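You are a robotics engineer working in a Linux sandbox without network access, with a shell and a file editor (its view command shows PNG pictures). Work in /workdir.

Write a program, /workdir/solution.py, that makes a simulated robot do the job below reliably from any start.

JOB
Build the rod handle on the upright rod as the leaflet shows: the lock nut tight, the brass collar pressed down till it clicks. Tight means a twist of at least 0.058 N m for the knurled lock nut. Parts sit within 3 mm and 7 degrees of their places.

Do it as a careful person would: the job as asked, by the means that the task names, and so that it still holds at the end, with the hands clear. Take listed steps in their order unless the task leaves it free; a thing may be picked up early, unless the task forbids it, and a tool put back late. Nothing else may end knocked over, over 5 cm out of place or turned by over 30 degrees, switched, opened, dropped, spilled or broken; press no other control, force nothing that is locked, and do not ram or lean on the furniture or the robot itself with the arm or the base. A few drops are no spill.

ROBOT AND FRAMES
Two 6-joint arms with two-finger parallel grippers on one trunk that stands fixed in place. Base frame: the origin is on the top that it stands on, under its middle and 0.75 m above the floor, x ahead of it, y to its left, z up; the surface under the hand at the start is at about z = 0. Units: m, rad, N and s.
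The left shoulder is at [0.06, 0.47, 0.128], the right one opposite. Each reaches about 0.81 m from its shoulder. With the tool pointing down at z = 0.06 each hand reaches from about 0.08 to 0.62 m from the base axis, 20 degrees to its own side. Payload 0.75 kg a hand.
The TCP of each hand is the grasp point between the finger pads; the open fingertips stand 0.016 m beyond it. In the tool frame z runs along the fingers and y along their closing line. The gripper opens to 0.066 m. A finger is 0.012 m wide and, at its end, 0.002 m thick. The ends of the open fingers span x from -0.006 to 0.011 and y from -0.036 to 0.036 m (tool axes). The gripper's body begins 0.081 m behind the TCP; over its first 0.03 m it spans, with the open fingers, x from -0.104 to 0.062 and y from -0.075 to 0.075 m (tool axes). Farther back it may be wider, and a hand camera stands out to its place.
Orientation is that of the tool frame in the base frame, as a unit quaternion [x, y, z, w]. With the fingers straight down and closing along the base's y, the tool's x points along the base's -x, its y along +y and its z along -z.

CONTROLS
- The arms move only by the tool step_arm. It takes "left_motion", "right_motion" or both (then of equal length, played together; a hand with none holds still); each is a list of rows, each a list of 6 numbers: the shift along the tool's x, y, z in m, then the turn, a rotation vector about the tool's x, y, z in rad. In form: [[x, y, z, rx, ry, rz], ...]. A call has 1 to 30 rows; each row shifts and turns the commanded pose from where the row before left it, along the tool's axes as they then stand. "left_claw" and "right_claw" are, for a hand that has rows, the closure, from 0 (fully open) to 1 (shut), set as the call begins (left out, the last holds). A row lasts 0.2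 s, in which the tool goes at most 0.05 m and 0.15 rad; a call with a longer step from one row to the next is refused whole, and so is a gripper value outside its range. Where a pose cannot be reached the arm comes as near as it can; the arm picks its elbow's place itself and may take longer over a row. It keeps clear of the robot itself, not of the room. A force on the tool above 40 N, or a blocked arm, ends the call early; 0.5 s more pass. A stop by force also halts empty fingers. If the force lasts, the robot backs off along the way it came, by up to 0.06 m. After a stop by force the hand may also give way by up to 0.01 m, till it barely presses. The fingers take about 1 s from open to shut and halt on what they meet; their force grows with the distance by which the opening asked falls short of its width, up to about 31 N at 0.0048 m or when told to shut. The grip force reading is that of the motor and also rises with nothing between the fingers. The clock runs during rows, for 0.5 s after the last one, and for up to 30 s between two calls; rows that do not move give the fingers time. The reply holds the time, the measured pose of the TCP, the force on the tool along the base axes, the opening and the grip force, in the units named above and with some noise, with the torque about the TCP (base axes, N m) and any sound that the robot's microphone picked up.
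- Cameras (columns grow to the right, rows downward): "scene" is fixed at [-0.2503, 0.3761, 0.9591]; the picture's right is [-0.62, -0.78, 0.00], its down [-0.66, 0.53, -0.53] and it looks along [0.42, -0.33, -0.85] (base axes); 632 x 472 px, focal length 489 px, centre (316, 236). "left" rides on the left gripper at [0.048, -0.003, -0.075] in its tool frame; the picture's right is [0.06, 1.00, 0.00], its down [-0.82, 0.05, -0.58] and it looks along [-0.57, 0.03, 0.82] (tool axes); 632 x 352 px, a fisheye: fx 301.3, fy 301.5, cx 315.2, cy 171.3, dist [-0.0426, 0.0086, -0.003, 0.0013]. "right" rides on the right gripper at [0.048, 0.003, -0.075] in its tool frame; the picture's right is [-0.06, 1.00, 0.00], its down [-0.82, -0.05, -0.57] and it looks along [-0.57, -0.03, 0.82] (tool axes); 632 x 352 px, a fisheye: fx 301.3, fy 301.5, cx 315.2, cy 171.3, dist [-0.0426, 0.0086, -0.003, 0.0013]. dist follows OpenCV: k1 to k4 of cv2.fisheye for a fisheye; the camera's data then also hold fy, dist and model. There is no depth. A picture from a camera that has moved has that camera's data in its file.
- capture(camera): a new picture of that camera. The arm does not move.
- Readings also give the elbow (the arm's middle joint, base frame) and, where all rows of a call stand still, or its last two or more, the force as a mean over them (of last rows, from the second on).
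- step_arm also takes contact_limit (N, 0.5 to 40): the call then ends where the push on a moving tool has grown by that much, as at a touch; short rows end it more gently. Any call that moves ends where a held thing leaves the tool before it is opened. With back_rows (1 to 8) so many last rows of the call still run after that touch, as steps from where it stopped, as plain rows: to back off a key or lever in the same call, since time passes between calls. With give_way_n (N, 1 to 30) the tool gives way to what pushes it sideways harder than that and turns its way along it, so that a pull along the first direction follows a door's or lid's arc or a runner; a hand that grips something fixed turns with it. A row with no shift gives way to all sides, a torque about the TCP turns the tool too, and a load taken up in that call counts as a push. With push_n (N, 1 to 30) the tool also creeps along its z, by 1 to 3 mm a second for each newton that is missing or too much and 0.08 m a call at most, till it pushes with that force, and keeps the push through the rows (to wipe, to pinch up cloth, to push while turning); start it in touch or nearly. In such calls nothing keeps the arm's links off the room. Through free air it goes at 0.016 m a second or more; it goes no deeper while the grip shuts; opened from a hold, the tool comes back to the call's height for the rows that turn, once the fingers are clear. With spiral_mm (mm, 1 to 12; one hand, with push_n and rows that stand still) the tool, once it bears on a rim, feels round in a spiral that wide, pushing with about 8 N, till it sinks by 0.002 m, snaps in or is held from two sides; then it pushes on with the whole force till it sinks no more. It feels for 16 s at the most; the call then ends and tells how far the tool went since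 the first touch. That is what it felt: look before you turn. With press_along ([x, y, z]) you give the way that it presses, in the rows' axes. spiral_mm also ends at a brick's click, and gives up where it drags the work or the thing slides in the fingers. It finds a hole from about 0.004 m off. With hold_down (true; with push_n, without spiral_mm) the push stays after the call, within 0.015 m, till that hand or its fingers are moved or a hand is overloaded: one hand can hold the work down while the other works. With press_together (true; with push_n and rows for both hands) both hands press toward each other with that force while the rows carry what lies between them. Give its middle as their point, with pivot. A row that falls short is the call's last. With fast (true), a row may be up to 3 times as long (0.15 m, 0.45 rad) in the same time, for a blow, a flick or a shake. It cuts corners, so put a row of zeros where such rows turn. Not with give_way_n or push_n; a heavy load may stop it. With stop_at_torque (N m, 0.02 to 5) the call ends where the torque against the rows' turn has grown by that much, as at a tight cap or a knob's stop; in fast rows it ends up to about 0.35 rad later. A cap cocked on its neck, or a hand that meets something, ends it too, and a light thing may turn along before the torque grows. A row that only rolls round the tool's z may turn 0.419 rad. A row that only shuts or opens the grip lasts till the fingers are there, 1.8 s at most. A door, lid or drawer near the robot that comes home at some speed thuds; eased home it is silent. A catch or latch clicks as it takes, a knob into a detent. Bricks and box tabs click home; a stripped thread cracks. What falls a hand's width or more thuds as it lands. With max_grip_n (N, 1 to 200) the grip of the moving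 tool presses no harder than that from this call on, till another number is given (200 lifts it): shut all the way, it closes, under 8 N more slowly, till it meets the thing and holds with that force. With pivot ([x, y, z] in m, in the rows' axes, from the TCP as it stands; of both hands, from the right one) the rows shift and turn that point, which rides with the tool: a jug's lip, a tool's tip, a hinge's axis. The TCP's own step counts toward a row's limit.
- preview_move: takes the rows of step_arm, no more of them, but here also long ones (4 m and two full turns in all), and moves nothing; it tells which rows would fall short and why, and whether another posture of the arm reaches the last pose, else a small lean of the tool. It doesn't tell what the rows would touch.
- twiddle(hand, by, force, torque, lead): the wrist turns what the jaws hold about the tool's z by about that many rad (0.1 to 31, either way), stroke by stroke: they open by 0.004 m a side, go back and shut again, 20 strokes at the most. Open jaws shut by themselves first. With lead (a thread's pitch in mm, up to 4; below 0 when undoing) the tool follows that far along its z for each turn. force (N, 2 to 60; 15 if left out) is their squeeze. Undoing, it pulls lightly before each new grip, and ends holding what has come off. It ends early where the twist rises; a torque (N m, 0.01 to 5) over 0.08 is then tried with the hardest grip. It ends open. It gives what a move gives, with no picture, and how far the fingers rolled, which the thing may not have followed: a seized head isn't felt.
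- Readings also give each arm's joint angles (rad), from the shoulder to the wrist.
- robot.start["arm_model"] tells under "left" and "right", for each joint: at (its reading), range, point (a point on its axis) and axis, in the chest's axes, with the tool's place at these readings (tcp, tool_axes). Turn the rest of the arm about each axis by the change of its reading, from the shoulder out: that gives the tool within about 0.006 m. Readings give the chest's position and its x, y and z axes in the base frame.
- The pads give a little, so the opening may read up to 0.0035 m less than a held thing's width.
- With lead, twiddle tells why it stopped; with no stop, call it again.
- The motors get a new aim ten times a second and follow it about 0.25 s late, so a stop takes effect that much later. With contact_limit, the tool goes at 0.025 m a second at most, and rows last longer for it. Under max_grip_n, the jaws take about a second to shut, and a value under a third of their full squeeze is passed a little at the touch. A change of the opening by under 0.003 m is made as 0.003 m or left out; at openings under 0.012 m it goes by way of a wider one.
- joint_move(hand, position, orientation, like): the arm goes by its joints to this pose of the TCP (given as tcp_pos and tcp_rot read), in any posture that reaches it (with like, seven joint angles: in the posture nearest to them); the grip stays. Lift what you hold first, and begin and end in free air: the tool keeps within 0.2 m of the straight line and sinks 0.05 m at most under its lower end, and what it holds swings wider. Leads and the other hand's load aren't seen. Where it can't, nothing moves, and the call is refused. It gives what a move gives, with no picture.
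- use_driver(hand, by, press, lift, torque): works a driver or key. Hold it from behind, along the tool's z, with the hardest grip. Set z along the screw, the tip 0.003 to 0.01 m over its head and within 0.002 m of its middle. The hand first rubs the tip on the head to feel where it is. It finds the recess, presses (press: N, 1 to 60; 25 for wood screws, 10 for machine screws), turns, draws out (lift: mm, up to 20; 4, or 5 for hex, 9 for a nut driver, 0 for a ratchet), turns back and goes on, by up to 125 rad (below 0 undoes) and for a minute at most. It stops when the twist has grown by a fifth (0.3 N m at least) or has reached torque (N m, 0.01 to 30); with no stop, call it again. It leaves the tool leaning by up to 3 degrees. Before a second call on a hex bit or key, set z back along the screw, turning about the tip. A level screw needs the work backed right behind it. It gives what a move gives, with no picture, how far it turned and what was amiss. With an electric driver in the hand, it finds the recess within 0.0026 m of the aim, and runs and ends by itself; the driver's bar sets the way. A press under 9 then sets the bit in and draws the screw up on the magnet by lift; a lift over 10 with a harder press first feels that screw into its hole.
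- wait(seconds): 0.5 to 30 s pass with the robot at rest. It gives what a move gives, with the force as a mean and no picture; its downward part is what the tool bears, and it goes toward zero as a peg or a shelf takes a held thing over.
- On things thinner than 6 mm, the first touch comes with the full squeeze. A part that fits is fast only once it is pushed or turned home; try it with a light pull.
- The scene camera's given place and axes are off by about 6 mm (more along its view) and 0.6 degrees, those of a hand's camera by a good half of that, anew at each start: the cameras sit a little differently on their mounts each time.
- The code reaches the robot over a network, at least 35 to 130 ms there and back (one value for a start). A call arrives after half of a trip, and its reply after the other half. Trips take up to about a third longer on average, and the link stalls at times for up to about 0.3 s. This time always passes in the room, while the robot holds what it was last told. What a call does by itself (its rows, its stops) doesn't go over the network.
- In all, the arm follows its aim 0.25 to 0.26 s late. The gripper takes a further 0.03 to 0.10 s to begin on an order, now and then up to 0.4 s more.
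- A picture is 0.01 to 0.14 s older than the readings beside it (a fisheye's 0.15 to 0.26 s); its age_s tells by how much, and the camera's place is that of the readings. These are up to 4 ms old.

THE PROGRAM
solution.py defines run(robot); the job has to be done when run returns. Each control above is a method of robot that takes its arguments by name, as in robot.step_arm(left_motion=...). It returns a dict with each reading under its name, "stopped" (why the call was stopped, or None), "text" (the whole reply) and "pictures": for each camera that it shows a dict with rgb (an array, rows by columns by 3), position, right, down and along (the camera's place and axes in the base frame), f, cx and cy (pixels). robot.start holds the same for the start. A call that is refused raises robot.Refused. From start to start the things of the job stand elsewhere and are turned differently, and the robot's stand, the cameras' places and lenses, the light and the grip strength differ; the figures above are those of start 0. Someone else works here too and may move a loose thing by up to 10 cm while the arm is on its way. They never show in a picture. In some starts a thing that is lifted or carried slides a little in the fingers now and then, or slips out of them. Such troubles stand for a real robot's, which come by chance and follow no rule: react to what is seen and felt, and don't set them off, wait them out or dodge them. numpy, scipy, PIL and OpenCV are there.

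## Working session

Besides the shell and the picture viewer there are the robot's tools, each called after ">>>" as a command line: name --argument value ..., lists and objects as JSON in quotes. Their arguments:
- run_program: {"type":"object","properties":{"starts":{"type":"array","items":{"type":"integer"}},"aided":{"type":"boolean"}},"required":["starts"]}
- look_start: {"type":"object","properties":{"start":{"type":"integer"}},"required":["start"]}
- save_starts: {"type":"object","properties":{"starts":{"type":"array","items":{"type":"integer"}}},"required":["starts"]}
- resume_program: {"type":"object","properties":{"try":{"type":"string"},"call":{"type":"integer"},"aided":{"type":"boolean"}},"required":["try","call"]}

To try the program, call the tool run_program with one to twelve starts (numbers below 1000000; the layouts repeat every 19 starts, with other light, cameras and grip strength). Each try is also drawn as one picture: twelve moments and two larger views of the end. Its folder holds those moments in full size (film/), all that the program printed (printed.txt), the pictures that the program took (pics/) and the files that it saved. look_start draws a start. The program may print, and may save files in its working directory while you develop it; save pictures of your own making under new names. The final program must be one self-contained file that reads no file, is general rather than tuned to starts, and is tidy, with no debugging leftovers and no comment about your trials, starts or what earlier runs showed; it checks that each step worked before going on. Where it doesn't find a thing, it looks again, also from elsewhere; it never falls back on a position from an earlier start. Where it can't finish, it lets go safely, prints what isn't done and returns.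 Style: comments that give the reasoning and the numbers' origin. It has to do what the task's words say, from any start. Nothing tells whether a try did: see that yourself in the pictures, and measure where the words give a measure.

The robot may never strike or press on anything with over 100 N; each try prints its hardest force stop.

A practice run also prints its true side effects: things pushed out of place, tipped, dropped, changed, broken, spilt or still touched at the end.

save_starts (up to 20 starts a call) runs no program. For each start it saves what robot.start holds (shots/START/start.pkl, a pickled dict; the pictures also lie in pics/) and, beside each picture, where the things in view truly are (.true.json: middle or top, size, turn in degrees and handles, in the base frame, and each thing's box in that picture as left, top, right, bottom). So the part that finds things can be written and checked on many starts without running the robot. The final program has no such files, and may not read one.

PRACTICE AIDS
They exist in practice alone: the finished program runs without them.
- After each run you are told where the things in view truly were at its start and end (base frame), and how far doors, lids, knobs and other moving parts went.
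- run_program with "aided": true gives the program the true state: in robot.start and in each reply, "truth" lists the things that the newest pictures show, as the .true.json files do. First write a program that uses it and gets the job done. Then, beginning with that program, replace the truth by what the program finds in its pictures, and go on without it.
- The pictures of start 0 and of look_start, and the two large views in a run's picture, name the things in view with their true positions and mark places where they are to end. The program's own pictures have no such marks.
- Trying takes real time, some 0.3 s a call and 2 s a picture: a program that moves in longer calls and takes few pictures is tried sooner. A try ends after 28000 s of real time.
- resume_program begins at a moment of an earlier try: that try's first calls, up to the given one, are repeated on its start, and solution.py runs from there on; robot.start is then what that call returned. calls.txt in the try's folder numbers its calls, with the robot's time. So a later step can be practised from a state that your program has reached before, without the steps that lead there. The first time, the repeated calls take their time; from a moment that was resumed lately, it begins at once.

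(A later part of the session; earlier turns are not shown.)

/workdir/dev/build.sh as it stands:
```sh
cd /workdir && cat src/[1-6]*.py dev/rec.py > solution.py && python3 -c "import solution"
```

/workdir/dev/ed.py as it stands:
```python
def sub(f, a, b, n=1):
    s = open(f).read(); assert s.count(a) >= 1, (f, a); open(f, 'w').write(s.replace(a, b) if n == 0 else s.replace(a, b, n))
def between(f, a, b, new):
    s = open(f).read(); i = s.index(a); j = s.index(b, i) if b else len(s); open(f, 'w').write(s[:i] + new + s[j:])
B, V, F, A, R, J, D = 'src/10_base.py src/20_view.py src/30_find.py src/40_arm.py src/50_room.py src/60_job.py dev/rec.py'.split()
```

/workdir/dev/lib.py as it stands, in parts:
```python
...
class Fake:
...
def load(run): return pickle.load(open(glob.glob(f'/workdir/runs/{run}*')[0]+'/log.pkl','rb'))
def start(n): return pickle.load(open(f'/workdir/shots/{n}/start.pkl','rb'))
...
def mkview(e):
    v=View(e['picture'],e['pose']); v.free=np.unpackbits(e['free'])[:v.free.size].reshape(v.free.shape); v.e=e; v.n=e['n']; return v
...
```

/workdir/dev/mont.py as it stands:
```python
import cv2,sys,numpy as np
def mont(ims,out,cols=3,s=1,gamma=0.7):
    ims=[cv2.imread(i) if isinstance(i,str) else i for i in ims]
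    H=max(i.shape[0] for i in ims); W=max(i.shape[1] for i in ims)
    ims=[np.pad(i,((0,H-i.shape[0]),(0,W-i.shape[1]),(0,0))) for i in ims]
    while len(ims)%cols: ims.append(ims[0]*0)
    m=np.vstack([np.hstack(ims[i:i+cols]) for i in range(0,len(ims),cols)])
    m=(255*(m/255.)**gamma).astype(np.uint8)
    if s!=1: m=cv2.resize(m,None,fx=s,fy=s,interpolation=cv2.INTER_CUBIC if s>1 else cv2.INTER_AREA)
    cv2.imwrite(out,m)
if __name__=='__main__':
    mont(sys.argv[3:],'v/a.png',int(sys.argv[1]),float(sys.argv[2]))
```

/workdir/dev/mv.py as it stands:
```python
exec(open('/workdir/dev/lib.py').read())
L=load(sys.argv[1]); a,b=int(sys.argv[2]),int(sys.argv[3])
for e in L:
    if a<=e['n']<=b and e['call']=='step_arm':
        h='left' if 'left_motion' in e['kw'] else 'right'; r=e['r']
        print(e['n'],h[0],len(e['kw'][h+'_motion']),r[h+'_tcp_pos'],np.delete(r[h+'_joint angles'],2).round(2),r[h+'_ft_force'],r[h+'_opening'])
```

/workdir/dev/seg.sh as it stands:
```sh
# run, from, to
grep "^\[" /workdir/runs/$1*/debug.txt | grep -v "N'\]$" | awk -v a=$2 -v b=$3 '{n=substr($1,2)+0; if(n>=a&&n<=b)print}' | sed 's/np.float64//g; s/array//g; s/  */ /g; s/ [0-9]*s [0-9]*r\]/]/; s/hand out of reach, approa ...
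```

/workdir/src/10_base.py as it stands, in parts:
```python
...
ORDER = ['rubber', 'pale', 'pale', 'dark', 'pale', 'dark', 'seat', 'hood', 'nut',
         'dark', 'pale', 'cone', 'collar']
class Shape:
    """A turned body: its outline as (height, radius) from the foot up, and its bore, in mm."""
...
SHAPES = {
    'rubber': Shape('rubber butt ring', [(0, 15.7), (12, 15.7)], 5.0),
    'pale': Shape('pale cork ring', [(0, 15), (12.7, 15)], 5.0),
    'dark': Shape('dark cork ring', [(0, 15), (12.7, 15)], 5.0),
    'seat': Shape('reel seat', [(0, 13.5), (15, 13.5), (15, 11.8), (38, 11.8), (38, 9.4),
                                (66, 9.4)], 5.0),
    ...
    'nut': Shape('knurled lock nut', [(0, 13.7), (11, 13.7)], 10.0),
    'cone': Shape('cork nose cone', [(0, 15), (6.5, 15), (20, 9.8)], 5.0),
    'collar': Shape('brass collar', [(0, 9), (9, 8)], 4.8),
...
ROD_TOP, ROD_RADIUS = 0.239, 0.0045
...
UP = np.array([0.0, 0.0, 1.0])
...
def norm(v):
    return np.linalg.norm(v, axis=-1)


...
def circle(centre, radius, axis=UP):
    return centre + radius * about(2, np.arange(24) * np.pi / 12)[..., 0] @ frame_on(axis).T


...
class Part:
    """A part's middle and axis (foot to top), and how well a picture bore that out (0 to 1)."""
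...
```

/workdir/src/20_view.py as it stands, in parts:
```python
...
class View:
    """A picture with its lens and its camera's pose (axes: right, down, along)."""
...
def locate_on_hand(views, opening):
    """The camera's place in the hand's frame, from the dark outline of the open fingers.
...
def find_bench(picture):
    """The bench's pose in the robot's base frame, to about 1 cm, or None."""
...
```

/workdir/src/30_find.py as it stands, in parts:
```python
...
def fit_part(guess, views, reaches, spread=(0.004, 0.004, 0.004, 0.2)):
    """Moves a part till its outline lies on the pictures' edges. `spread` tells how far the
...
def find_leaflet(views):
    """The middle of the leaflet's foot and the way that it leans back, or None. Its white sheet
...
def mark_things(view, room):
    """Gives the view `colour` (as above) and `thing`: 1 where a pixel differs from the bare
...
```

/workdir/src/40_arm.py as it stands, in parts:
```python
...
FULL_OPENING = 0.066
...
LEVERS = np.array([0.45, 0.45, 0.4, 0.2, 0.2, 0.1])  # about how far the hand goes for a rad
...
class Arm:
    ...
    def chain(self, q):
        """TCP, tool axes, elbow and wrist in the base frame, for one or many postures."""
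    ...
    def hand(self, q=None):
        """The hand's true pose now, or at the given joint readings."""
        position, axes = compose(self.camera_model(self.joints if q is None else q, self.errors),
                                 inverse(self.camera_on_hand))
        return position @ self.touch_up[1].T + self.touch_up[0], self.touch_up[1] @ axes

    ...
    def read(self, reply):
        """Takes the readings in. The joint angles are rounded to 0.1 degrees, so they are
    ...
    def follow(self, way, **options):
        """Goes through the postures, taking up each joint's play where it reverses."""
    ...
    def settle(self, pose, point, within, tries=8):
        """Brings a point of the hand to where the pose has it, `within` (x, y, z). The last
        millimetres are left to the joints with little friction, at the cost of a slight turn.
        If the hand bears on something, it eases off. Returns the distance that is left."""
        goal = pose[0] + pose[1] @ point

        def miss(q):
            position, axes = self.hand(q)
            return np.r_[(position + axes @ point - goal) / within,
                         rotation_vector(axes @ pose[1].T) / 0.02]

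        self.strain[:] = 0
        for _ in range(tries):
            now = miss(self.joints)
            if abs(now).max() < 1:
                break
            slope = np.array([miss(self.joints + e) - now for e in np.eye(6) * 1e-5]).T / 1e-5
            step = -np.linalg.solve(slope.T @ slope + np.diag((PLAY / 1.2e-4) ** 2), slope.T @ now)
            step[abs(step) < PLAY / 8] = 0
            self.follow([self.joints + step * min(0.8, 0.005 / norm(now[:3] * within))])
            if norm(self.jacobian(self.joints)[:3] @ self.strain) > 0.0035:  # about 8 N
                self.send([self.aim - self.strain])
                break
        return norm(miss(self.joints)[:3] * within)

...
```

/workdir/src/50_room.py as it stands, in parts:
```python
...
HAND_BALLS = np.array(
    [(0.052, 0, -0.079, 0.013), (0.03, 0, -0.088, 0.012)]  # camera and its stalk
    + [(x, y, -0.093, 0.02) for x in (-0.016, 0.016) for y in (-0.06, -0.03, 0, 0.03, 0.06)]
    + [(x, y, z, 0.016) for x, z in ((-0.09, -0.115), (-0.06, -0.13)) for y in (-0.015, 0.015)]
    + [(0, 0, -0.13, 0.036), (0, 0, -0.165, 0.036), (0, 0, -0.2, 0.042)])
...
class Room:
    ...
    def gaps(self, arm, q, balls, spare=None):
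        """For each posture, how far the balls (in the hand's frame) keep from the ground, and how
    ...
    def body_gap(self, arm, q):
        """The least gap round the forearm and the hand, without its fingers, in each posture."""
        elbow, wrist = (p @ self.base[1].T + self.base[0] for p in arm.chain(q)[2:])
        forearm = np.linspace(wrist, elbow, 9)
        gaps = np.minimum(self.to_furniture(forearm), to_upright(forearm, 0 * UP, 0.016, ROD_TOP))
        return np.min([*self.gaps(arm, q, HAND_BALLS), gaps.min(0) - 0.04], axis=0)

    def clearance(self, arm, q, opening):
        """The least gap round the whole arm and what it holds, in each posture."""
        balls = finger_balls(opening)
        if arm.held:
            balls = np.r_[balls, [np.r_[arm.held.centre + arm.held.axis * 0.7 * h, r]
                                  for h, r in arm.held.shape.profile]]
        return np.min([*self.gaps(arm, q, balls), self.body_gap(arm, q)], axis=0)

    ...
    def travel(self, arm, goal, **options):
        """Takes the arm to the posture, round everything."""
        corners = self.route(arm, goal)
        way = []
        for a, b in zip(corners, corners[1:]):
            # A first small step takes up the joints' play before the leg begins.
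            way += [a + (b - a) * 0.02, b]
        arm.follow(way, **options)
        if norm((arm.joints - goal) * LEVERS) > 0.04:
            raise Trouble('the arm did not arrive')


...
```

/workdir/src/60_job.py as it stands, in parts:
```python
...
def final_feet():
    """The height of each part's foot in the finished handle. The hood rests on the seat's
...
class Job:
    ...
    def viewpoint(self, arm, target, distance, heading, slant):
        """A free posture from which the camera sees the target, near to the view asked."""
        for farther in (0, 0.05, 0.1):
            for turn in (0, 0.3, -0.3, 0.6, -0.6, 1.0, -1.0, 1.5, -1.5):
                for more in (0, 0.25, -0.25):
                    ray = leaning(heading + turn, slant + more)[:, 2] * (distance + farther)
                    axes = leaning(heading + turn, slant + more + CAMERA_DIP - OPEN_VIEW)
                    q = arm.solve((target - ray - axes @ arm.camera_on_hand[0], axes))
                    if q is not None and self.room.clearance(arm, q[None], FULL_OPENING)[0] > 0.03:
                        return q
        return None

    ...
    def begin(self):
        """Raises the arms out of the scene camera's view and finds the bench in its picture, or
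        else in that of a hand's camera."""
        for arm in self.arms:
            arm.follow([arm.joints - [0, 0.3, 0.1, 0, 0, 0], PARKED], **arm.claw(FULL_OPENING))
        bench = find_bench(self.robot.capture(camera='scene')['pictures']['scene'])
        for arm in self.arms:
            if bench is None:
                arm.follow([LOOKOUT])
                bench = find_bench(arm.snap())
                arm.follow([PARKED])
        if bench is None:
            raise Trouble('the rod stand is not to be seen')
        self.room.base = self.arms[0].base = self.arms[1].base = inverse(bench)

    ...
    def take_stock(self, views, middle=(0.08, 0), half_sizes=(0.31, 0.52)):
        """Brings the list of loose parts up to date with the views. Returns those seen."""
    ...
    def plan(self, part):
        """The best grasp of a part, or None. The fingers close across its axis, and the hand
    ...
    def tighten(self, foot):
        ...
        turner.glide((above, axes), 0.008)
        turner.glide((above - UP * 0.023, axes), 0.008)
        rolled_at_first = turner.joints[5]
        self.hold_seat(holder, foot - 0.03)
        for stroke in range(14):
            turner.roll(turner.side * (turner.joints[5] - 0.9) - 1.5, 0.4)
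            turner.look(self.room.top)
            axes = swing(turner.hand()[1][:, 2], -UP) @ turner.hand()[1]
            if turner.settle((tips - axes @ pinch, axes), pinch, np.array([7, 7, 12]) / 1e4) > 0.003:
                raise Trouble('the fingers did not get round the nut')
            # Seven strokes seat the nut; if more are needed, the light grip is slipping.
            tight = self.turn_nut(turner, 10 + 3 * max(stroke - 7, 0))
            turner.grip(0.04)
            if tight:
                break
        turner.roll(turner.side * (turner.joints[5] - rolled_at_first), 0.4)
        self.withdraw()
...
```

View /workdir/v/a.png

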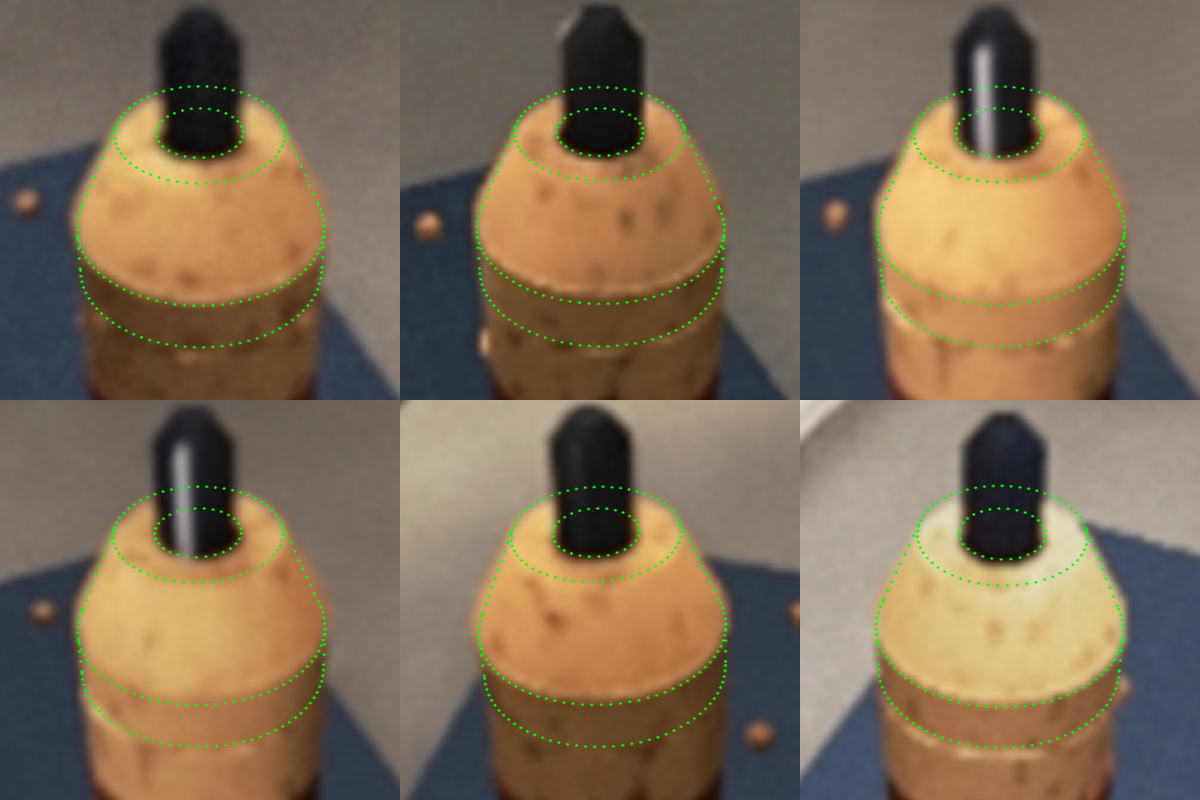

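```bash
cd /workdir && cat > dev/d7.py <<'EOF'
exec(open('/workdir/dev/lib.py').read())
out=pickle.load(open('dev/onrod.pkl','rb'))
S=[(mkview(e),e['foot']) for e in out if e['kind']=='cone']
H=[]
for run in sorted(glob.glob('runs/022_*')):
    L=load(os.path.basename(run)); V={e['n']:e for e in L if e['call']=='view'}
    for x in L:
        if x['call']=='fit' and x['part'][0]=='cone': H.append((mkview(V[x['n']]),Part(*x['part'])))
for h in (6.5,7.5,8,8.5):
  for r in (8.6,9,9.4,9.8):
    SHAPES['cone']=Shape('c',[(0,15),(h,15),(20,r)],5)
    P=[fit_part(Part('cone',UP*(f+0.01),UP),[v],(4,3,2),(0.002,0.002,0.003,0.01)) for v,f in S]
    Q=[fit_part(p,[v],(5,3,2,2),(0.003,0.003,0.001,0.005)).score for v,p in H]
    print(h,r,np.round([p.score for p in P],2),np.mean([p.centre[2] for p in P]).round(4),np.mean(Q).round(2),np.min(Q).round(2))
EOF
python3 dev/d7.py
```

```text
6.5 8.6 [0.42 0.48 0.42 0.46 0.43 0.48 0.49] 0.2151 0.36 0.31
6.5 9 [0.46 0.45 0.4  0.39 0.42 0.48 0.49] 0.2145 0.36 0.3
6.5 9.4 [0.49 0.42 0.39 0.37 0.41 0.46 0.47] 0.2138 0.43 0.34
6.5 9.8 [0.51 0.45 0.41 0.41 0.41 0.43 0.46] 0.2133 0.62 0.54
7.5 8.6 [0.45 0.52 0.46 0.45 0.47 0.52 0.5 ] 0.2146 0.39 0.26
7.5 9 [0.5  0.55 0.47 0.46 0.49 0.55 0.53] 0.2142 0.41 0.3
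7.5 9.4 [0.51 0.58 0.51 0.51 0.51 0.54 0.53] 0.2137 0.48 0.39
7.5 9.8 [0.55 0.59 0.53 0.55 0.56 0.56 0.56] 0.2132 0.63 0.52
8 8.6 [0.42 0.5  0.43 0.46 0.47 0.5  0.46] 0.2143 0.41 0.31
8 9 [0.44 0.55 0.47 0.49 0.48 0.51 0.5 ] 0.2142 0.44 0.33
8 9.4 [0.48 0.62 0.53 0.56 0.55 0.55 0.52] 0.2139 0.52 0.39
8 9.8 [0.53 0.63 0.55 0.6  0.59 0.55 0.53] 0.2135 0.64 0.54
8.5 8.6 [0.37 0.51 0.41 0.46 0.44 0.44 0.45] 0.2142 0.43 0.33
8.5 9 [0.4  0.58 0.46 0.5  0.49 0.48 0.5 ] 0.2143 0.44 0.34
8.5 9.4 [0.48 0.63 0.54 0.59 0.56 0.52 0.56] 0.2142 0.54 0.4
8.5 9.8 [0.51 0.61 0.58 0.61 0.59 0.53 0.56] 0.2138 0.65 0.55
```

```bash
cd /workdir && sed -i 's/for h in (6.5,7.5,8,8.5)/for h in (7.5,8,8.5)/; s/for r in (8.6,9,9.4,9.8)/for r in (9.8,10,10.2)/' dev/d7.py && python3 dev/d7.py
cat > dev/d8.py <<'EOF'
exec(open('/workdir/dev/lib.py').read())
SHAPES['cone']=Shape('c',[(0,15),(8,15),(20,10)],5)
out=pickle.load(open('dev/onrod.pkl','rb'))
exec(open('src/60_job.py').read().split('@dataclass')[0])
FE=final_feet()
def search(v,kind,foot,top):
    shape=SHAPES[kind]
    feet = np.r_[np.outer(np.arange(foot, ROD_TOP, 0.003), UP), circle(UP * max(top, foot), 0.7 * (shape.bore - ROD_RADIUS))[::3]]
    return max((fit_part(Part(kind, m, UP), [v], (4, 3, 2), (0.002, 0.002, 0.003, 0.01)) for m in feet+UP*shape.height/2),key=lambda p:p.score)
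R={}
for e in out:
    if not '022' in e['run']: continue
    i=int(np.argmin(abs(np.array(FE)-e['foot']))); v=mkview(e)
    top=max(FE[j]+SHAPES[ORDER[j]].height for j in range(i+1))
    R.setdefault((i,ORDER[i],'there'),[]).append(search(v,ORDER[i],FE[i],top).score)
    if i<12:
        p=search(v,ORDER[i+1],FE[i+1],top); R.setdefault((i+1,ORDER[i+1],'absent'),[]).append(p.score)
for k in sorted(R): print(k,np.round(sorted(R[k]),2))
EOF
python3 dev/d8.py
```

```text
7.5 9.8 [0.55 0.59 0.53 0.55 0.56 0.56 0.56] 0.2132 0.63 0.52
7.5 10 [0.53 0.6  0.53 0.57 0.55 0.57 0.54] 0.2131 0.59 0.45
7.5 10.2 [0.54 0.57 0.51 0.54 0.53 0.54 0.51] 0.213 0.49 0.35
8 9.8 [0.53 0.63 0.55 0.6  0.59 0.55 0.53] 0.2135 0.64 0.54
8 10 [0.54 0.61 0.55 0.6  0.58 0.56 0.54] 0.2132 0.57 0.42
8 10.2 [0.53 0.57 0.52 0.57 0.58 0.56 0.51] 0.2131 0.48 0.34
8.5 9.8 [0.51 0.61 0.58 0.61 0.59 0.53 0.56] 0.2138 0.65 0.55
8.5 10 [0.53 0.62 0.55 0.59 0.57 0.56 0.55] 0.2136 0.58 0.47
8.5 10.2 [0.53 0.59 0.52 0.57 0.56 0.53 0.55] 0.2133 0.49 0.39
(0, 'rubber', 'there') [0.71 0.73 0.74 0.76 0.76 0.77]
(1, 'pale', 'absent') [0.24 0.25 0.26 0.26 0.28 0.28]
(1, 'pale', 'there') [0.73 0.77 0.77 0.78 0.78 0.81]
(2, 'pale', 'absent') [0.32 0.32 0.33 0.33 0.34 0.35]
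(2, 'pale', 'there') [0.6  0.62 0.64 0.65 0.66 0.69]
(3, 'dark', 'absent') [0.34 0.35 0.36 0.36 0.36 0.36]
(3, 'dark', 'there') [0.56 0.58 0.6  0.66 0.67 0.7 ]
(4, 'pale', 'absent') [0.26 0.26 0.27 0.29 0.29 0.3 ]
(4, 'pale', 'there') [0.72 0.72 0.74 0.74 0.74 0.74]
(5, 'dark', 'absent') [0.3  0.32 0.33 0.34 0.34 0.37]
(5, 'dark', 'there') [0.7  0.71 0.71 0.72 0.74 0.75]
(6, 'seat', 'absent') [0.17 0.23 0.24 0.26 0.28 0.33]
(6, 'seat', 'there') [0.54 0.56 0.58 0.59 0.6  0.61]
(7, 'hood', 'absent') [0.21 0.28 0.29 0.31 0.35 0.37]
(7, 'hood', 'there') [0.49 0.5  0.56 0.56 0.58 0.6 ]
(8, 'nut', 'absent') [0.23 0.24 0.26 0.27 0.3  0.31]
(8, 'nut', 'there') [0.55 0.6  0.6  0.61 0.61 0.62 0.63 0.64 0.65 0.66 0.68 0.69]
(9, 'dark', 'absent') [0.13 0.17 0.18 0.2  0.2  0.24 0.24 0.25 0.25 0.25 0.31 0.31]
(9, 'dark', 'there') [0.74 0.74 0.74 0.75 0.77 0.78]
(10, 'pale', 'absent') [0.28 0.28 0.29 0.29 0.31 0.34]
(10, 'pale', 'there') [0.74 0.75 0.75 0.77 0.79 0.79]
(11, 'cone', 'absent') [0.27 0.27 0.28 0.29 0.32 0.32]
(11, 'cone', 'there') [0.54 0.55 0.55 0.56 0.58 0.6  0.61]
(12, 'collar', 'absent') [0.2  0.21 0.22 0.23 0.24 0.24 0.27]
(12, 'collar', 'there') [0.57 0.58 0.62 0.64 0.65 0.67 0.67 0.68 0.7  0.71]
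```

```bash
cd /workdir && cat > /tmp/e.py <<'EOF'
exec(open('dev/ed.py').read())
sub(B,"(6.5, 15), (20, 9.8)","(8, 15), (20, 9.8)")
EOF
python3 /tmp/e.py; sh dev/seg.sh 022_start38 370 398 170; echo; sh dev/seg.sh 022_start48 363 395 170; echo;  sh dev/seg.sh 022_start50 58 90 170
```

```text
[370] look right matches 269 corr [-0.9 -0.2 -0.1] [ 0.01 -0.09 -0.06]
[370] on rod [(0.57, -1), (0.56, -1), (0.55, -1), (0.54, -1), (0.53, -1), (0.41, 2), (0.37, 105), (0.29, 4)]
[370] STACK seat ((-1.0), (0.57)) [('seat', ([ 0., 0., 144.]), 0, [0.111, 0.177])]
[370] CHECKPOINT 9 ('seat', (0.11150000000000002))
[370] plan hood [-0.0672 -0.2092 0.0168] ('right', (-1.2), ([-0.7 , -0.08, -0.71]), ([1. , 0.3, 2.1, 0.5, 1.4, 0.5]))
[373] look right matches 89 corr [-0.2 -0.4 -0.3] [-0.02 -0.05 -0.02]
[376] look right matches 95 corr [-0.4 0.2 -0.1] [-0.06 0.07 -0.08]
[376] stock [('hood', 1.63), ('nut', 1.26)] 6
[376] SINGLED hood [ -67.2 -209.1 17.4] tilt 0.0 score 1.63 err [-0.2 -0.1 0.4] true tilt 0 yaw 39.0
[376] plan hood [-0.0672 -0.2091 0.0174] ('right', (-1.2), ([-0.67, -0.22, -0.71]), ([1. , 0.4, 2. , 0.4, 1.5, 0.5]))
[379] look right matches 41 corr [0. 0.1 0.1] [-0.01 -0. -0.09]
[379] TROUBLE Traceback (most recent call last):
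[380] plan hood [-0.0672 -0.2091 0.0174] ('right', (-1.2), ([-0.67, -0.22, -0.71]), ([1. , 0.4, 2. , 0.4, 1.5, 0.5]))
[383] look right matches 91 corr [ 0. -0.5 -0.3] [-0.04 -0.06 0.04]
[386] look right matches 97 corr [-0.1 0.4 0.1] [ 0.03 0.02 -0.03]
[386] stock [('nut', 1.31)] 5
[389] look right matches 127 corr [0.8 0.1 1.1] [ 0.19 -0.17 -0.06]
[392] look right matches 210 corr [-0.3 0.4 0.4] [ 0.04 0.07 -0.04]
[392] stock [('hood', 1.56), ('nut', 1.34), ('collar', 1.51)] 6
[392] plan hood [ 0.0148 -0.2492 0.0174] ('right', (-1.2), ([-0.68, 0.18, -0.71]), ([0.6, 0.3, 2.1, 0.5, 1.4, 0.5]))
[395] look right matches 58 corr [ 0.3 -0. 0.4] [ 0.03 -0.02 -0.01]
[398] look right matches 90 corr [-0. 0.3 -0.2] [ 0.03 0.02 -0.01]
[398] stock [('hood', 1.49)] 6
[398] SINGLED hood [ 14.9 -248.8 17.5] tilt 0.0 score 1.49 err [-0.1 0.2 0.5] true tilt 0 yaw 35.0
[398] plan hood [ 0.0149 -0.2488 0.0175] ('right', (-1.2), ([-0.64, 0.3 , -0.71]), ([0.6, 0.3, 2.2, 0.6, 1.3, 0.6]))

[365] look right matches 91 corr [-0.2 0.1 0.2] [ 0.03 -0.01 0.04]
[368] look right matches 137 corr [ 0.5 -0. -0.4] [ 0.02 0.19 -0.08]
[368] stock [('hood', 1.6), ('cone', 1.36)] 6
[368] SINGLED hood [ -5.1 -158.1 16.8] tilt 0.0 score 1.60 err [-0.1 -0.1 -0.2] true tilt 0 yaw 48.0
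[368] plan hood [-0.0051 -0.1581 0.0168] ('right', (-1.3), ([-0.68, 0.21, -0.71]), ([0.6, 0.2, 2.2, 0.6, 1.3, 0.5]))
[371] look right matches 108 corr [-0.3 0.5 -0.6] [-0.12 0.08 -0.07]
[371] TROUBLE Traceback (most recent call last):
[372] plan hood [-0.0051 -0.1581 0.0168] ('right', (-1.3), ([-0.68, 0.21, -0.71]), ([0.6, 0.2, 2.2, 0.6, 1.3, 0.5]))
[375] look right matches 93 corr [-0.4 -0.1 0.2] [ 0.06 -0.03 -0.01]
[378] look right matches 123 corr [ 0.5 0.1 -0.2] [ 0.05 0.17 -0.05]
[378] stock [('cone', 1.39)] 5
[381] look right matches 186 corr [ 0.2 0.3 -0.4] [-0. 0.01 0.05]
[384] look right matches 263 corr [-0.2 -0.6 -0.5] [ 0.07 0.06 -0. ]
[384] stock [('hood', 1.65), ('cone', 1.49), ('collar', 1.46)] 6
[384] plan hood [ 0.0114 -0.2492 0.017 ] ('right', (-2.2), ([-0.26, -0.59, -0.76]), ([ 0.9, 0.2, 2.2, -0.2, 1.4, -0.2]))
[387] look right matches 116 corr [ 0.2 0.1 -0.3] [ 0.01 0.1 -0.08]
[390] look right matches 112 corr [ 0.2 0.1 -0.2] [ 0. 0.1 -0.03]
[390] stock [('hood', 1.75), ('cone', 1.41)] 6
[390] SINGLED hood [ 10.7 -250. 16.4] tilt 0.0 score 1.75 err [-0.3 0. -0.6] true tilt 0 yaw 48.0
[390] plan hood [ 0.0107 -0.25 0.0164] ('right', (-1.4), ([-0.63, 0.32, -0.71]), ([0.2, 0.2, 2.4, 0.5, 1.3, 0.4]))
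[393] look right matches 63 corr [ 0.1 -0.1 0. ] [ 0.02 -0.08 0.03]
[394] settle 0.0 [ 0.2 -0.2 0.6]

[58] look right matches 346 corr [-0.2 0. 0.4] [0.07 0.01 0. ]
[58] stock [('pale', 1.59), ('seat', 1.48), ('pale', 1.61), ('rubber', 1.73), ('cone', 1.42), ('dark', 1.58), ('pale', 1.69), ('dark', 1.7), ('nut', 1.67), ('pale', 1.69)
[58] CHECKPOINT 2 ()
[58] plan rubber [-0.0352 0.1671 0.0162] ('left', (-1.3), ([-0.71, -0. , -0.71]), ([0.8, 0.3, 2.1, 0.6, 1.4, 0.5]))
[62] look left matches 89 corr [-0.4 -0.7 0.3] [-0.1 -0.08 -0.09]
[65] look left matches 146 corr [-0. -0.4 0.6] [-0.09 0.15 -0.03]
[65] stock [('rubber', 1.65), ('pale', 1.7)] 13
[65] SINGLED rubber [-34.9 166.6 16.4] tilt 0.0 score 1.65 err [ 0.1 -0.4 0.4] true tilt 0 yaw -75.0
[65] plan rubber [-0.0349 0.1666 0.0164] ('left', (-1.7), ([-0.54, -0.45, -0.71]), ([0.6, 0.1, 2.4, 1. , 1. , 0.6]))
[68] look left matches 96 corr [-0.9 0.4 -0.1] [ 0.01 0.04 -0.11]
[68] TROUBLE Traceback (most recent call last):
[69] plan rubber [-0.0349 0.1666 0.0164] ('left', (-1.7), ([-0.54, -0.45, -0.71]), ([0.6, 0.1, 2.4, 1. , 1. , 0.6]))
[72] look left matches 81 corr [-0.8 -0.2 0. ] [-0.1 -0.05 -0.06]
[75] look left matches 147 corr [ 0.3 -0.3 0.1] [-0.03 0.04 -0.05]
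[75] stock [('rubber', 1.72), ('pale', 1.69)] 13
[78] look left matches 216 corr [-0.2 -0.5 -0.7] [0.1 0.01 0.04]
[81] look left matches 288 corr [-0.1 0.5 -0.3] [-0. 0.01 0.01]
[81] stock [('pale', 1.66), ('rubber', 1.77), ('pale', 1.78), ('dark', 1.71), ('pale', 1.7), ('dark', 1.78)] 13
[81] plan rubber [-0.0665 0.1199 0.0169] ('left', (-2.6), ([ 0.67, 0.23, -0.71]), ([ 1.8, 0.4, 2.1, -0.7, 1.3, -0.7]))
[84] look left matches 137 corr [-0.8 0.4 0.2] [-0.02 -0.02 0.01]
[87] look left matches 120 corr [-0.7 -0.4 0. ] [-0.02 0.08 -0.06]
[87] stock [('rubber', 1.61)] 13
[87] SINGLED rubber [-66.8 120.4 15.9] tilt 0.0 score 1.61 err [ 0.2 0.4 -0.1] true tilt 0 yaw -75.0
[87] plan rubber [-0.0668 0.1204 0.0159] ('left', (-2.8), ([ 0.71, 0.05, -0.71]), ([ 1.8, 0.3, 2.2, -0.8, 1.2, -0.7]))
[90] look left matches 162 corr [ 0.2 -0.1 0.4] [-0.3 0.24 -0.06]
```

```bash
cd /workdir && sh dev/seg.sh 022_start38 490 526 170; python3 dev/mv.py 022_start38 512 526; grep -n "TROUBLE" runs/022_start43/debug.txt
```

```text
[490] foot [ -0.4 0.2 167.9] [0.2, -0.4, 2.8]
[492] look right matches 117 corr [-0.3 -0.1 -0.6] [ 0.03 -0.07 -0.11]
[492] measure moved 0.7 lean 37 op 26.4 nut [ -0.6 -0.1 172.3] tilt 0.4 score 0.50 err [-0.6 -0.1 -0.7] true tilt 1 yaw 101.0
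[497] look right matches 301 corr [ 0.6 0.4 -0.3] [0.04 0.03 0.04]
[497] on rod [(0.66, 3), (0.65, 4), (0.43, 0), (0.27, 14), (0.27, 13), (0.27, 7), (0.26, 73), (0.26, 14)]
[497] STACK nut ((3.5), (0.66)) [('nut', ([ 0., 0., 173.]), 0, [0.167, 0.178])]
[497] CHECKPOINT 11 ('nut', (0.16350000000000003))
[501] look left matches 304 corr [ 0.8 -0. 0.1] [-0.06 -0.05 0.09]
[506] look right matches 163 corr [ 0.2 0. -0.8] [ 0.06 -0.01 -0.03]
[509] look right matches 121 corr [ 0.2 0.3 -0.4] [-0.04 -0.01 -0. ]
[511] settle 2.3 [-0.6 0.1 -0.9]
[516] look left matches 216 corr [ 0.7 0.8 -0.8] [0.03 0.19 0.01]
[524] settle OFF 2.5 [-0.2 0.1 -3. ]
[524] TROUBLE Traceback (most recent call last):
512 r 5 [0.1622, -0.0035, 0.1227] [1.   0.33 2.11 1.86 1.07 0.67] [1.6, 3.4, 4.2] 0.0252
513 r 1 [0.1623, -0.0032, 0.1228] [1.   0.33 2.11 1.86 1.08 0.66] [0.0, 1.5, 7.0] 0.0252
514 l 8 [0.181, -0.0055, 0.1806] [1.32 0.47 1.06 0.   1.6  2.4 ] [1.8, -6.9, -0.1] 0.0497
517 l 1 [0.1804, -0.0033, 0.1812] [ 1.33  0.47  1.06 -0.01  1.61  2.41] [0.8, -3.1, -5.2] 0.0497
518 l 1 [0.1819, -0.0051, 0.1851] [ 1.33  0.47  1.05 -0.02  1.61  2.41] [0.2, 1.8, -6.5] 0.0497
519 l 1 [0.1817, -0.0043, 0.1857] [ 1.33  0.47  1.04 -0.02  1.62  2.41] [4.1, -18.7, 3.7] 0.0497
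520 l 1 [0.1817, -0.0041, 0.1858] [ 1.33  0.47  1.05 -0.02  1.62  2.41] [3.8, -16.2, 3.4] 0.0497
521 l 1 [0.1817, -0.004, 0.1858] [ 1.33  0.47  1.05 -0.02  1.62  2.41] [2.8, -14.1, 1.9] 0.0497
522 l 1 [0.1813, -0.0035, 0.1834] [ 1.32  0.47  1.06 -0.01  1.61  2.4 ] [5.0, -21.5, 6.5] 0.0497
523 l 1 [0.1821, -0.0034, 0.1805] [ 1.32  0.47  1.07 -0.02  1.6   2.4 ] [5.4, -23.3, 4.7] 0.0497
524 l 1 [0.1815, -0.0035, 0.1808] [ 1.33  0.47  1.07 -0.02  1.6   2.4 ] [0.5, -1.8, -7.0] 0.0497
525 r 5 [0.1615, -0.0039, 0.1211] [1.   0.34 2.11 1.86 1.08 0.66] [0.8, 1.1, 4.0] 0.0442
526 r 5 [0.1774, -0.0456, 0.1308] [0.88 0.25 2.2  1.77 1.15 0.67] [5.7, 8.5, -5.8] 0.0442
403:[558 710s 1442r] TROUBLE Traceback (most recent call last):
549:[787 1051s 2308r] TROUBLE Traceback (most recent call last):
```

```bash
cd /workdir && cat > /tmp/e.py <<'EOF'
exec(open('dev/ed.py').read())
sub(A,"if abs(now).max() < 1:","if abs(now[:3]).max() < 1 and abs(now[3:]).max() < 2:")
sub(J,"np.array([7, 7, 12]) / 1e4) > 0.003:","np.array([7, 7, 12]) / 1e4) > 0.004:")
sub(R,'''        """The least gap round the forearm and the hand, without its fingers, in each posture."""
''','''        """The least gap round the forearm and the hand, without its fingers, in each posture.
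        The wrist also keeps off the first joint's axis, where that joint cannot be steered."""
''')
sub(R,'''        return np.min([*self.gaps(arm, q, HAND_BALLS), gaps.min(0) - 0.04], axis=0)''',
'''        off_axis = norm((arm.chain(q)[3] - arm.shoulder)[:, :2]) - 0.08
        return np.min([*self.gaps(arm, q, HAND_BALLS), gaps.min(0) - 0.04, off_axis], axis=0)''')
sub(R,'''        if norm((arm.joints - goal) * LEVERS) > 0.04:
            raise''','''        if 0.025 < norm((arm.joints - goal) * LEVERS) < 0.08:
            arm.follow([goal])
        if norm(arm.hand()[0] - arm.hand(goal)[0]) > 0.03:
            raise''')
sub(J,'''                    if q is not None and self.room.clearance(arm, q[None], FULL_OPENING)[0] > 0.03:
                        return q''','''                    if (q is not None and q[4] > 0.6 and abs(q[3]) < 2.2  # a steady wrist
                            and self.room.clearance(arm, q[None], FULL_OPENING)[0] > 0.03):
                        return q''')
EOF
python3 /tmp/e.py; grep -h "measure moved" runs/022_*/debug.txt | awk '$6>1.5' | sed 's/  */ /g' | cut -c1-150; cat dev/c4.py; python3 dev/c4.py | tail -25
```

```text
[117 179s 331r] measure moved 3.3 lean 45 op 27.6 pale [ 84.8 242.9 60.7] tilt 0.1 score 0.66 err [-0.2 -0.1 -0.3] true tilt 1 yaw -23.0
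[343 478s 844r] measure moved 2.6 lean 83 op 22.8 seat [ 152.1 -199.7 67.1] tilt 72.1 score 0.53 err [1.1 0.3 1.1] true tilt 74 yaw -89.0
[465 631s 1115r] measure moved 2.6 lean 37 op 26.6 nut [-126.4 -149.4 58.7] tilt 29.1 score 0.49 err [ 0.6 0.6 -1.3] true tilt 34 yaw 173.0
[431 566s 1005r] measure moved 1.6 lean 45 op 26.2 nut [ -42.9 -145.2 60.4] tilt 0.4 score 0.62 err [ 0.1 -0.2 0.4] true tilt 0 yaw -115.0
[759 1014s 2245r] measure moved 1.7 lean 45 op 28.8 cone [ 43.6 -101.3 64.7] tilt 0.2 score 0.65 err [-0.4 -0.3 -0.3] true tilt 1 yaw 162.0
[78 121s 207r] measure moved 2.0 lean 45 op 28.2 rubber [-68.8 116.8 58.9] tilt 0.3 score 0.72 err [ 0.2 -1.2 0.9] true tilt 1 yaw 160.0
[295 410s 692r] measure moved 1.7 lean 35 op 28.8 pale [ 88.4 132.4 60. ] tilt 0.8 score 0.87 err [ 0.4 1.4 -0. ] true tilt 0 yaw 84.0
exec(open('/workdir/dev/lib.py').read()); exec(open('/workdir/src/60_job.py').read())
import time
for n in range(19):
    y0=Y0.get(n,0); T={}
    for f in glob.glob(f'shots/{n}/**/*.true.json',recursive=True):
        J=json.load(open(f)); J=J.get('things',J) if isinstance(J,dict) else J
        for t in J: T[(t['name'],tuple(t['centre']))]=t
    T=list(T.values())
    if n+19 in RUNS15: T=survey(n+19,'01[5]')[1]
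    job=Job(Fake(start(n))); job.room.base=(np.array([-0.183,-y0,0]),np.eye(3))
    for a in job.arms: a.base=job.room.base
    job.room.leaflet=true_leaflet(T,y0); job.room.loose=P=true_parts(T,y0); t0=time.time(); out=[]
    for p in P:
        if p.kind=='seat' and p.t['tilt']>80: p.axis=unit([1,0,-0.07])
        if not p.t['tilt']: p.centre[2]=ground_height(p.centre)+p.shape.height/2
        g=job.plan(p)
        if g is None: out.append(f'   NONE {p.kind} {p.centre} {p.t["tilt"]}'); continue
        h=p.moved(inverse(g.pose)); g.arm.held=h
        try: hd=job.rod_heading(g.arm)
        except Trouble: hd=None
        g.arm.held=None
        if g.worth<-3.5 or hd is None or abs(hd)!=1.92: out.append(f'   {p.kind} {p.centre} tilt {p.t["tilt"]} {g.arm.name} worth {g.worth:.1f} lean {np.degrees(np.arctan2(h.axis[0],-h.axis[2])):.0f} lvl {(FINGER_TIP_LOW-h.foot)@h.axis*1e3:.1f} z {g.pose[1][:,2].round(2)} roll {g.pose[1][2,1]:.2f} q {g.arm.solve(g.pose).round(1)} gaps {(np.r_[np.ravel(job.room.gaps(g.arm,g.arm.solve(g.pose)[None],finger_balls(g.width,g.width+0.007,g.width+0.014),p)),job.room.body_gap(g.arm,g.arm.solve(g.pose)[None])]*1e3).round(1)} {hd}')
    print(n,len(P),round(time.time()-t0,1)); print('\n'.join(out),end='\n'*bool(out))
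6 13 1.2
   cone [ 0.129 -0.235  0.016] tilt 32 right worth -3.8 lean 45 lvl 2.0 z [ 0.22 -0.   -0.97] roll 0.00 q [ 0.9  0.1  2.2 -0.3  0.7 -2.1] gaps [ 5.8 67.1 65.5] 1.92
7 13 1.6
   pale [-0.092   0.327   0.0063] tilt 0 left worth -7.7 lean 45 lvl 2.0 z [-0.5   0.5  -0.71] roll 0.00 q [1.1 0.2 2.4 0.2 1.3 0.2] gaps [2.4 2.  6.5] -1.92
   dark [0.125 0.21  0.014] tilt 36 left worth -3.6 lean 45 lvl 2.0 z [ 0.16 -0.   -0.99] roll 0.00 q [ 0.9  0.2  2.1 -0.2  0.8 -2.1] gaps [ 3.6 52.6 69.9] -1.92
8 13 1.2
9 13 1.2
10 13 1.3
   seat [ 0.183 -0.18   0.012] tilt 94 right worth -4.9 lean 75 lvl 21.0 z [-0.33 -0.   -0.95] roll 0.00 q [ 0.5  0.4  1.8  0.2  1.3 -2.7] gaps [ 3.8 42.8 15.8] 1.92
11 13 1.4
12 13 1.4
   seat [ 0.185 -0.066  0.012] tilt 94 right worth -5.8 lean 90 lvl 21.0 z [-0.07 -0.   -1.  ] roll 0.00 q [ 1.   0.8  1.   0.1  1.4 -2.2] gaps [ 5.2 50.  28. ] 1.92
   dark [0.127 0.222 0.013] tilt 32 left worth -3.9 lean 45 lvl 2.0 z [ 0.22 -0.   -0.97] roll 0.00 q [ 0.8  0.   2.3 -0.3  0.7 -2.2] gaps [ 5.7 47.1 69.9] -1.92
   cone [0.128 0.039 0.017] tilt 37 left worth -4.1 lean 45 lvl 2.0 z [ 0.12 -0.18 -0.98] roll 0.16 q [ 1.   0.4  1.8 -0.   0.8 -2.3] gaps [ 2.8 51.5 46.8] -1.92
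13 13 1.7
   pale [-0.16    0.181   0.0063] tilt 0 left worth -4.0 lean 45 lvl 2.0 z [ 0.35 -0.61 -0.71] roll 0.00 q [ 2.   0.2  2.4 -1.5  0.6 -0.9] gaps [ 2.4  6.9 16.5] -1.92
   cone [ 0.133 -0.019  0.015] tilt 24 left worth -4.7 lean 45 lvl 2.0 z [ 0.27 -0.35 -0.9 ] roll 0.20 q [ 1.2  0.8  1.  -0.2  0.9 -2.3] gaps [ 2.3 21.  26.2] -1.92
14 13 1.6
   cone [ 0.137 -0.222  0.015] tilt 21 right worth -7.2 lean 45 lvl 3.5 z [ 0.08  0.61 -0.79] roll -0.31 q [0.3 0.1 2.5 1.1 0.7 1.6] gaps [ 1.8 10.7  8.4] 1.92
15 13 1.3
16 13 1.2
   seat [ 0.203 -0.019  0.012] tilt 94 right worth -5.4 lean 90 lvl 21.0 z [-0.07 -0.   -1.  ] roll 0.00 q [ 0.8  0.6  1.4  0.1  1.2 -2.3] gaps [ 5.2 17.3 15.7] 1.92
17 13 1.6
   pale [ 0.13  -0.043  0.012] tilt 26 left worth -6.8 lean 45 lvl 3.5 z [ 0.14 -0.5  -0.85] roll 0.31 q [ 1.2  0.9  1.   0.1  0.8 -2.7] gaps [ 2.  50.5 37.8] -1.92
18 12 1.3
```

```bash
cd /workdir && sh dev/build.sh && python3 -c "import ast;ast.parse(open('solution.py').read())" && df -h . | tail -1 && du -sh runs
```

```text
/dev/vda        252G  4.2G   77G   6% /
2.7G	runs
```

>>> run_program --starts '[39,40,41,44,45,46,51,52,53,54,55,56]' --aided true

```text
start 39: the simulator could not run this start; take another

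start 40: the simulator could not run this start; take another

start 41: the program did not end by itself; ended at 70 s after 58 calls; force stops 0; side effects: none; picture: runs/023_start41/film.png
truly, at the start (base frame, m): rubber butt ring middle [0.137, 0.237, 0.016], turned -94.0 degrees; pale cork ring middle [0.027, -0.16, 0.006], turned 101.0 degrees; pale cork ring middle [0.312, 0.183, 0.012], turned 17.0 degrees; dark cork ring middle [0.085, 0.204, 0.016], turned -156.0 degrees; pale cork ring middle [0.333, 0.124, 0.006], turned -177.0 degrees; dark cork ring middle [0.116, 0.134, 0.016], turned 0.0 degrees; reel seat middle [0.253, -0.112, 0.043], turned -143.0 degrees; sliding hood middle [0.205, -0.267, 0.017], turned 57.0 degrees; dark cork ring middle [0.281, 0.008, 0.016], turned 148.0 degrees; pale cork ring middle [0.033, 0.326, 0.006], turned 41.0 degrees; cork nose cone middle [0.277, -0.183, 0.02], turned 100.0 degrees; knurled lock nut middle [0.139, -0.193, 0.016], turned 79.0 degrees; brass collar middle [0.022, -0.233, 0.005], turned 103.0 degrees; leaflet middle [0.483, -0.293, 0.133], turned -80.0 degrees; paint box middle [0.449, -0.69, 0.008], turned -175.0 degrees; art brush middle [0.636, -0.715, 0.125], turned -175.0 degrees
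truly, at the end (base frame, m): rubber butt ring middle [0.137, 0.237, 0.016], turned -94.0 degrees; pale cork ring middle [0.027, -0.16, 0.006], turned 101.0 degrees; pale cork ring middle [0.312, 0.183, 0.012], turned 17.0 degrees; dark cork ring middle [0.085, 0.204, 0.016], turned -156.0 degrees; pale cork ring middle [0.333, 0.124, 0.006], turned -177.0 degrees; dark cork ring middle [0.116, 0.134, 0.016], turned 0.0 degrees; reel seat middle [0.253, -0.112, 0.043], turned -143.0 degrees; sliding hood middle [0.205, -0.267, 0.017], turned 57.0 degrees; dark cork ring middle [0.281, 0.008, 0.016], turned 148.0 degrees; pale cork ring middle [0.033, 0.326, 0.006], turned 41.0 degrees; cork nose cone middle [0.277, -0.183, 0.02], turned 100.0 degrees; knurled lock nut middle [0.139, -0.193, 0.016], turned 79.0 degrees; brass collar middle [0.022, -0.233, 0.005], turned 103.0 degrees; rod stand middle [0.183, 0.0, 0.125], turned -90.0 degrees; rod work board middle [0.183, 0.0, 0.008], turned -90.0 degrees; leaflet middle [0.483, -0.293, 0.133], turned -80.0 degrees

start 44: the simulator could not run this start; take another

start 45: the simulator could not run this start; take another

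start 46: the simulator could not run this start; take another

start 51: the simulator could not run this start; take another

start 52: the simulator could not run this start; take another

start 53: the simulator could not run this start; take another

start 54: the simulator could not run this start; take another

start 55: the simulator could not run this start; take another

start 56: the simulator could not run this start; take another
```

```bash
cd /workdir; ls runs | tail -13; ls -la runs/023_start41 | head -20; cat runs/023_start41/printed.txt | tail; tail -3 runs/023_start41/debug.txt | cut -c1-200; tail -3 runs/023_start41/calls.txt | cut -c1-200; free -g; nproc; ps aux --sort=-%mem | head -5 | cut -c1-150
```

```text
022_start50
023_start39
023_start40
023_start41
023_start44
023_start45
023_start46
023_start51
023_start52
023_start53
023_start54
023_start55
023_start56
total 1488
drwxr-xr-x  4 agent agent    4096 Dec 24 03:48 .
drwxr-xr-x 66 agent agent    4096 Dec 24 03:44 ..
-rw-r--r--  1 agent agent     996 Jan  1  1970 calls.txt
-rw-r--r--  1 agent agent    1465 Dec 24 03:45 debug.txt
drwxr-xr-x  2 agent agent    4096 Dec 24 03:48 film
-rw-r--r--  1 agent agent 1397782 Jan  1  1970 film.png
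drwxr-xr-x  2 agent agent    4096 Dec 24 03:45 pics
-rw-r--r--  1 agent agent       0 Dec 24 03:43 printed.txt
-rw-r--r--  1 agent agent   91010 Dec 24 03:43 solution.py
-rw-r--r--  1 agent agent    2476 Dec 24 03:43 state3.pkl
[52 64s 89r]    look right matches 156 corr [0.2 0.1 0.2] [ 0.06 -0.05  0.01]
[55 67s 94r]    look right matches 223 corr [-0.3  0.4 -0.5] [ 0.05  0.06 -0.04]
[58 70s 101r]    look right matches 348 corr [-0.2 -0.1 -0.1] [ 0.01  0.03 -0.02]
56 68.9 s step_arm
57 70.0 s wait
58 70.1 s capture
               total        used        free      shared  buff/cache   available
Mem:               3           0           3           0           0           3
Swap:              0           0           0
2
USER       PID %CPU %MEM    VSZ   RSS TTY      STAT START   TIME COMMAND
root         1  0.4  0.3  69628 14836 ?        S<Ll Dec23   1:09 /process_api --firecracker-init --addr 0.0.0.0:2024 --max-ws-buffer-size 32768 --bloc
agent    14011  0.0  0.1   7112  4236 ?        R    03:55   0:00 ps aux --sort=-%mem
agent      444  0.0  0.0   6152  3408 ?        Ss   Dec23   0:00 bash /dev/fd/3
```

```bash
cd /workdir && cat > dev/d9.py <<'EOF'
exec(open('/workdir/dev/lib.py').read()); exec(open('/workdir/src/60_job.py').read())
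import tracemalloc,time,resource
print('base',resource.getrusage(0).ru_maxrss/1e3)
L=[e for e in load('022_start38') if e['call']=='view' and e['n']<=58]
tracemalloc.start()
def rep(s): print(s,[round(x/1e6) for x in tracemalloc.get_traced_memory()],round(time.process_time(),1)); tracemalloc.reset_peak()
V=[mkview(e) for e in L]; rep('views')
job=Job(Fake(start(0))); job.room.base=L[0]['base']
for a in job.arms: a.base=job.room.base
job.room.leaflet=find_leaflet(V); rep('leaflet')
for v in V: mark_things(v,job.room)
rep('mark')
P=job.take_stock(V); rep('stock')
g=job.plan(P[0]); rep('plan')
find_bench(start(0)['pictures']['scene']); rep('bench')
locate_on_hand([View(start(0)['pictures']['left'],job.arms[0].mount)],0.066); rep('onhand')
print({k:(v.dtype,v.nbytes/1e6) for k,v in V[0].__dict__.items() if isinstance(v,np.ndarray)})
EOF
python3 dev/d9.py
```

```text
base 98.836
views [100, 103] 1.1
leaflet [104, 171] 3.0
mark [216, 258] 9.3
stock [216, 302] 46.7
plan [216, 216] 47.0
bench [216, 242] 47.4
onhand [216, 379] 47.8
{'focal': (dtype('float64'), 1.6e-05), 'middle': (dtype('float64'), 1.6e-05), 'fisheye': (dtype('float64'), 3.2e-05), 'image': (dtype('float32'), 2.669568), 'log': (dtype('float32'), 2.669568), 'free': (dtype('uint8'), 0.222464), 'thing': (dtype('float32'), 0.889856), 'colour': (dtype('float64'), 5.339136)}
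```

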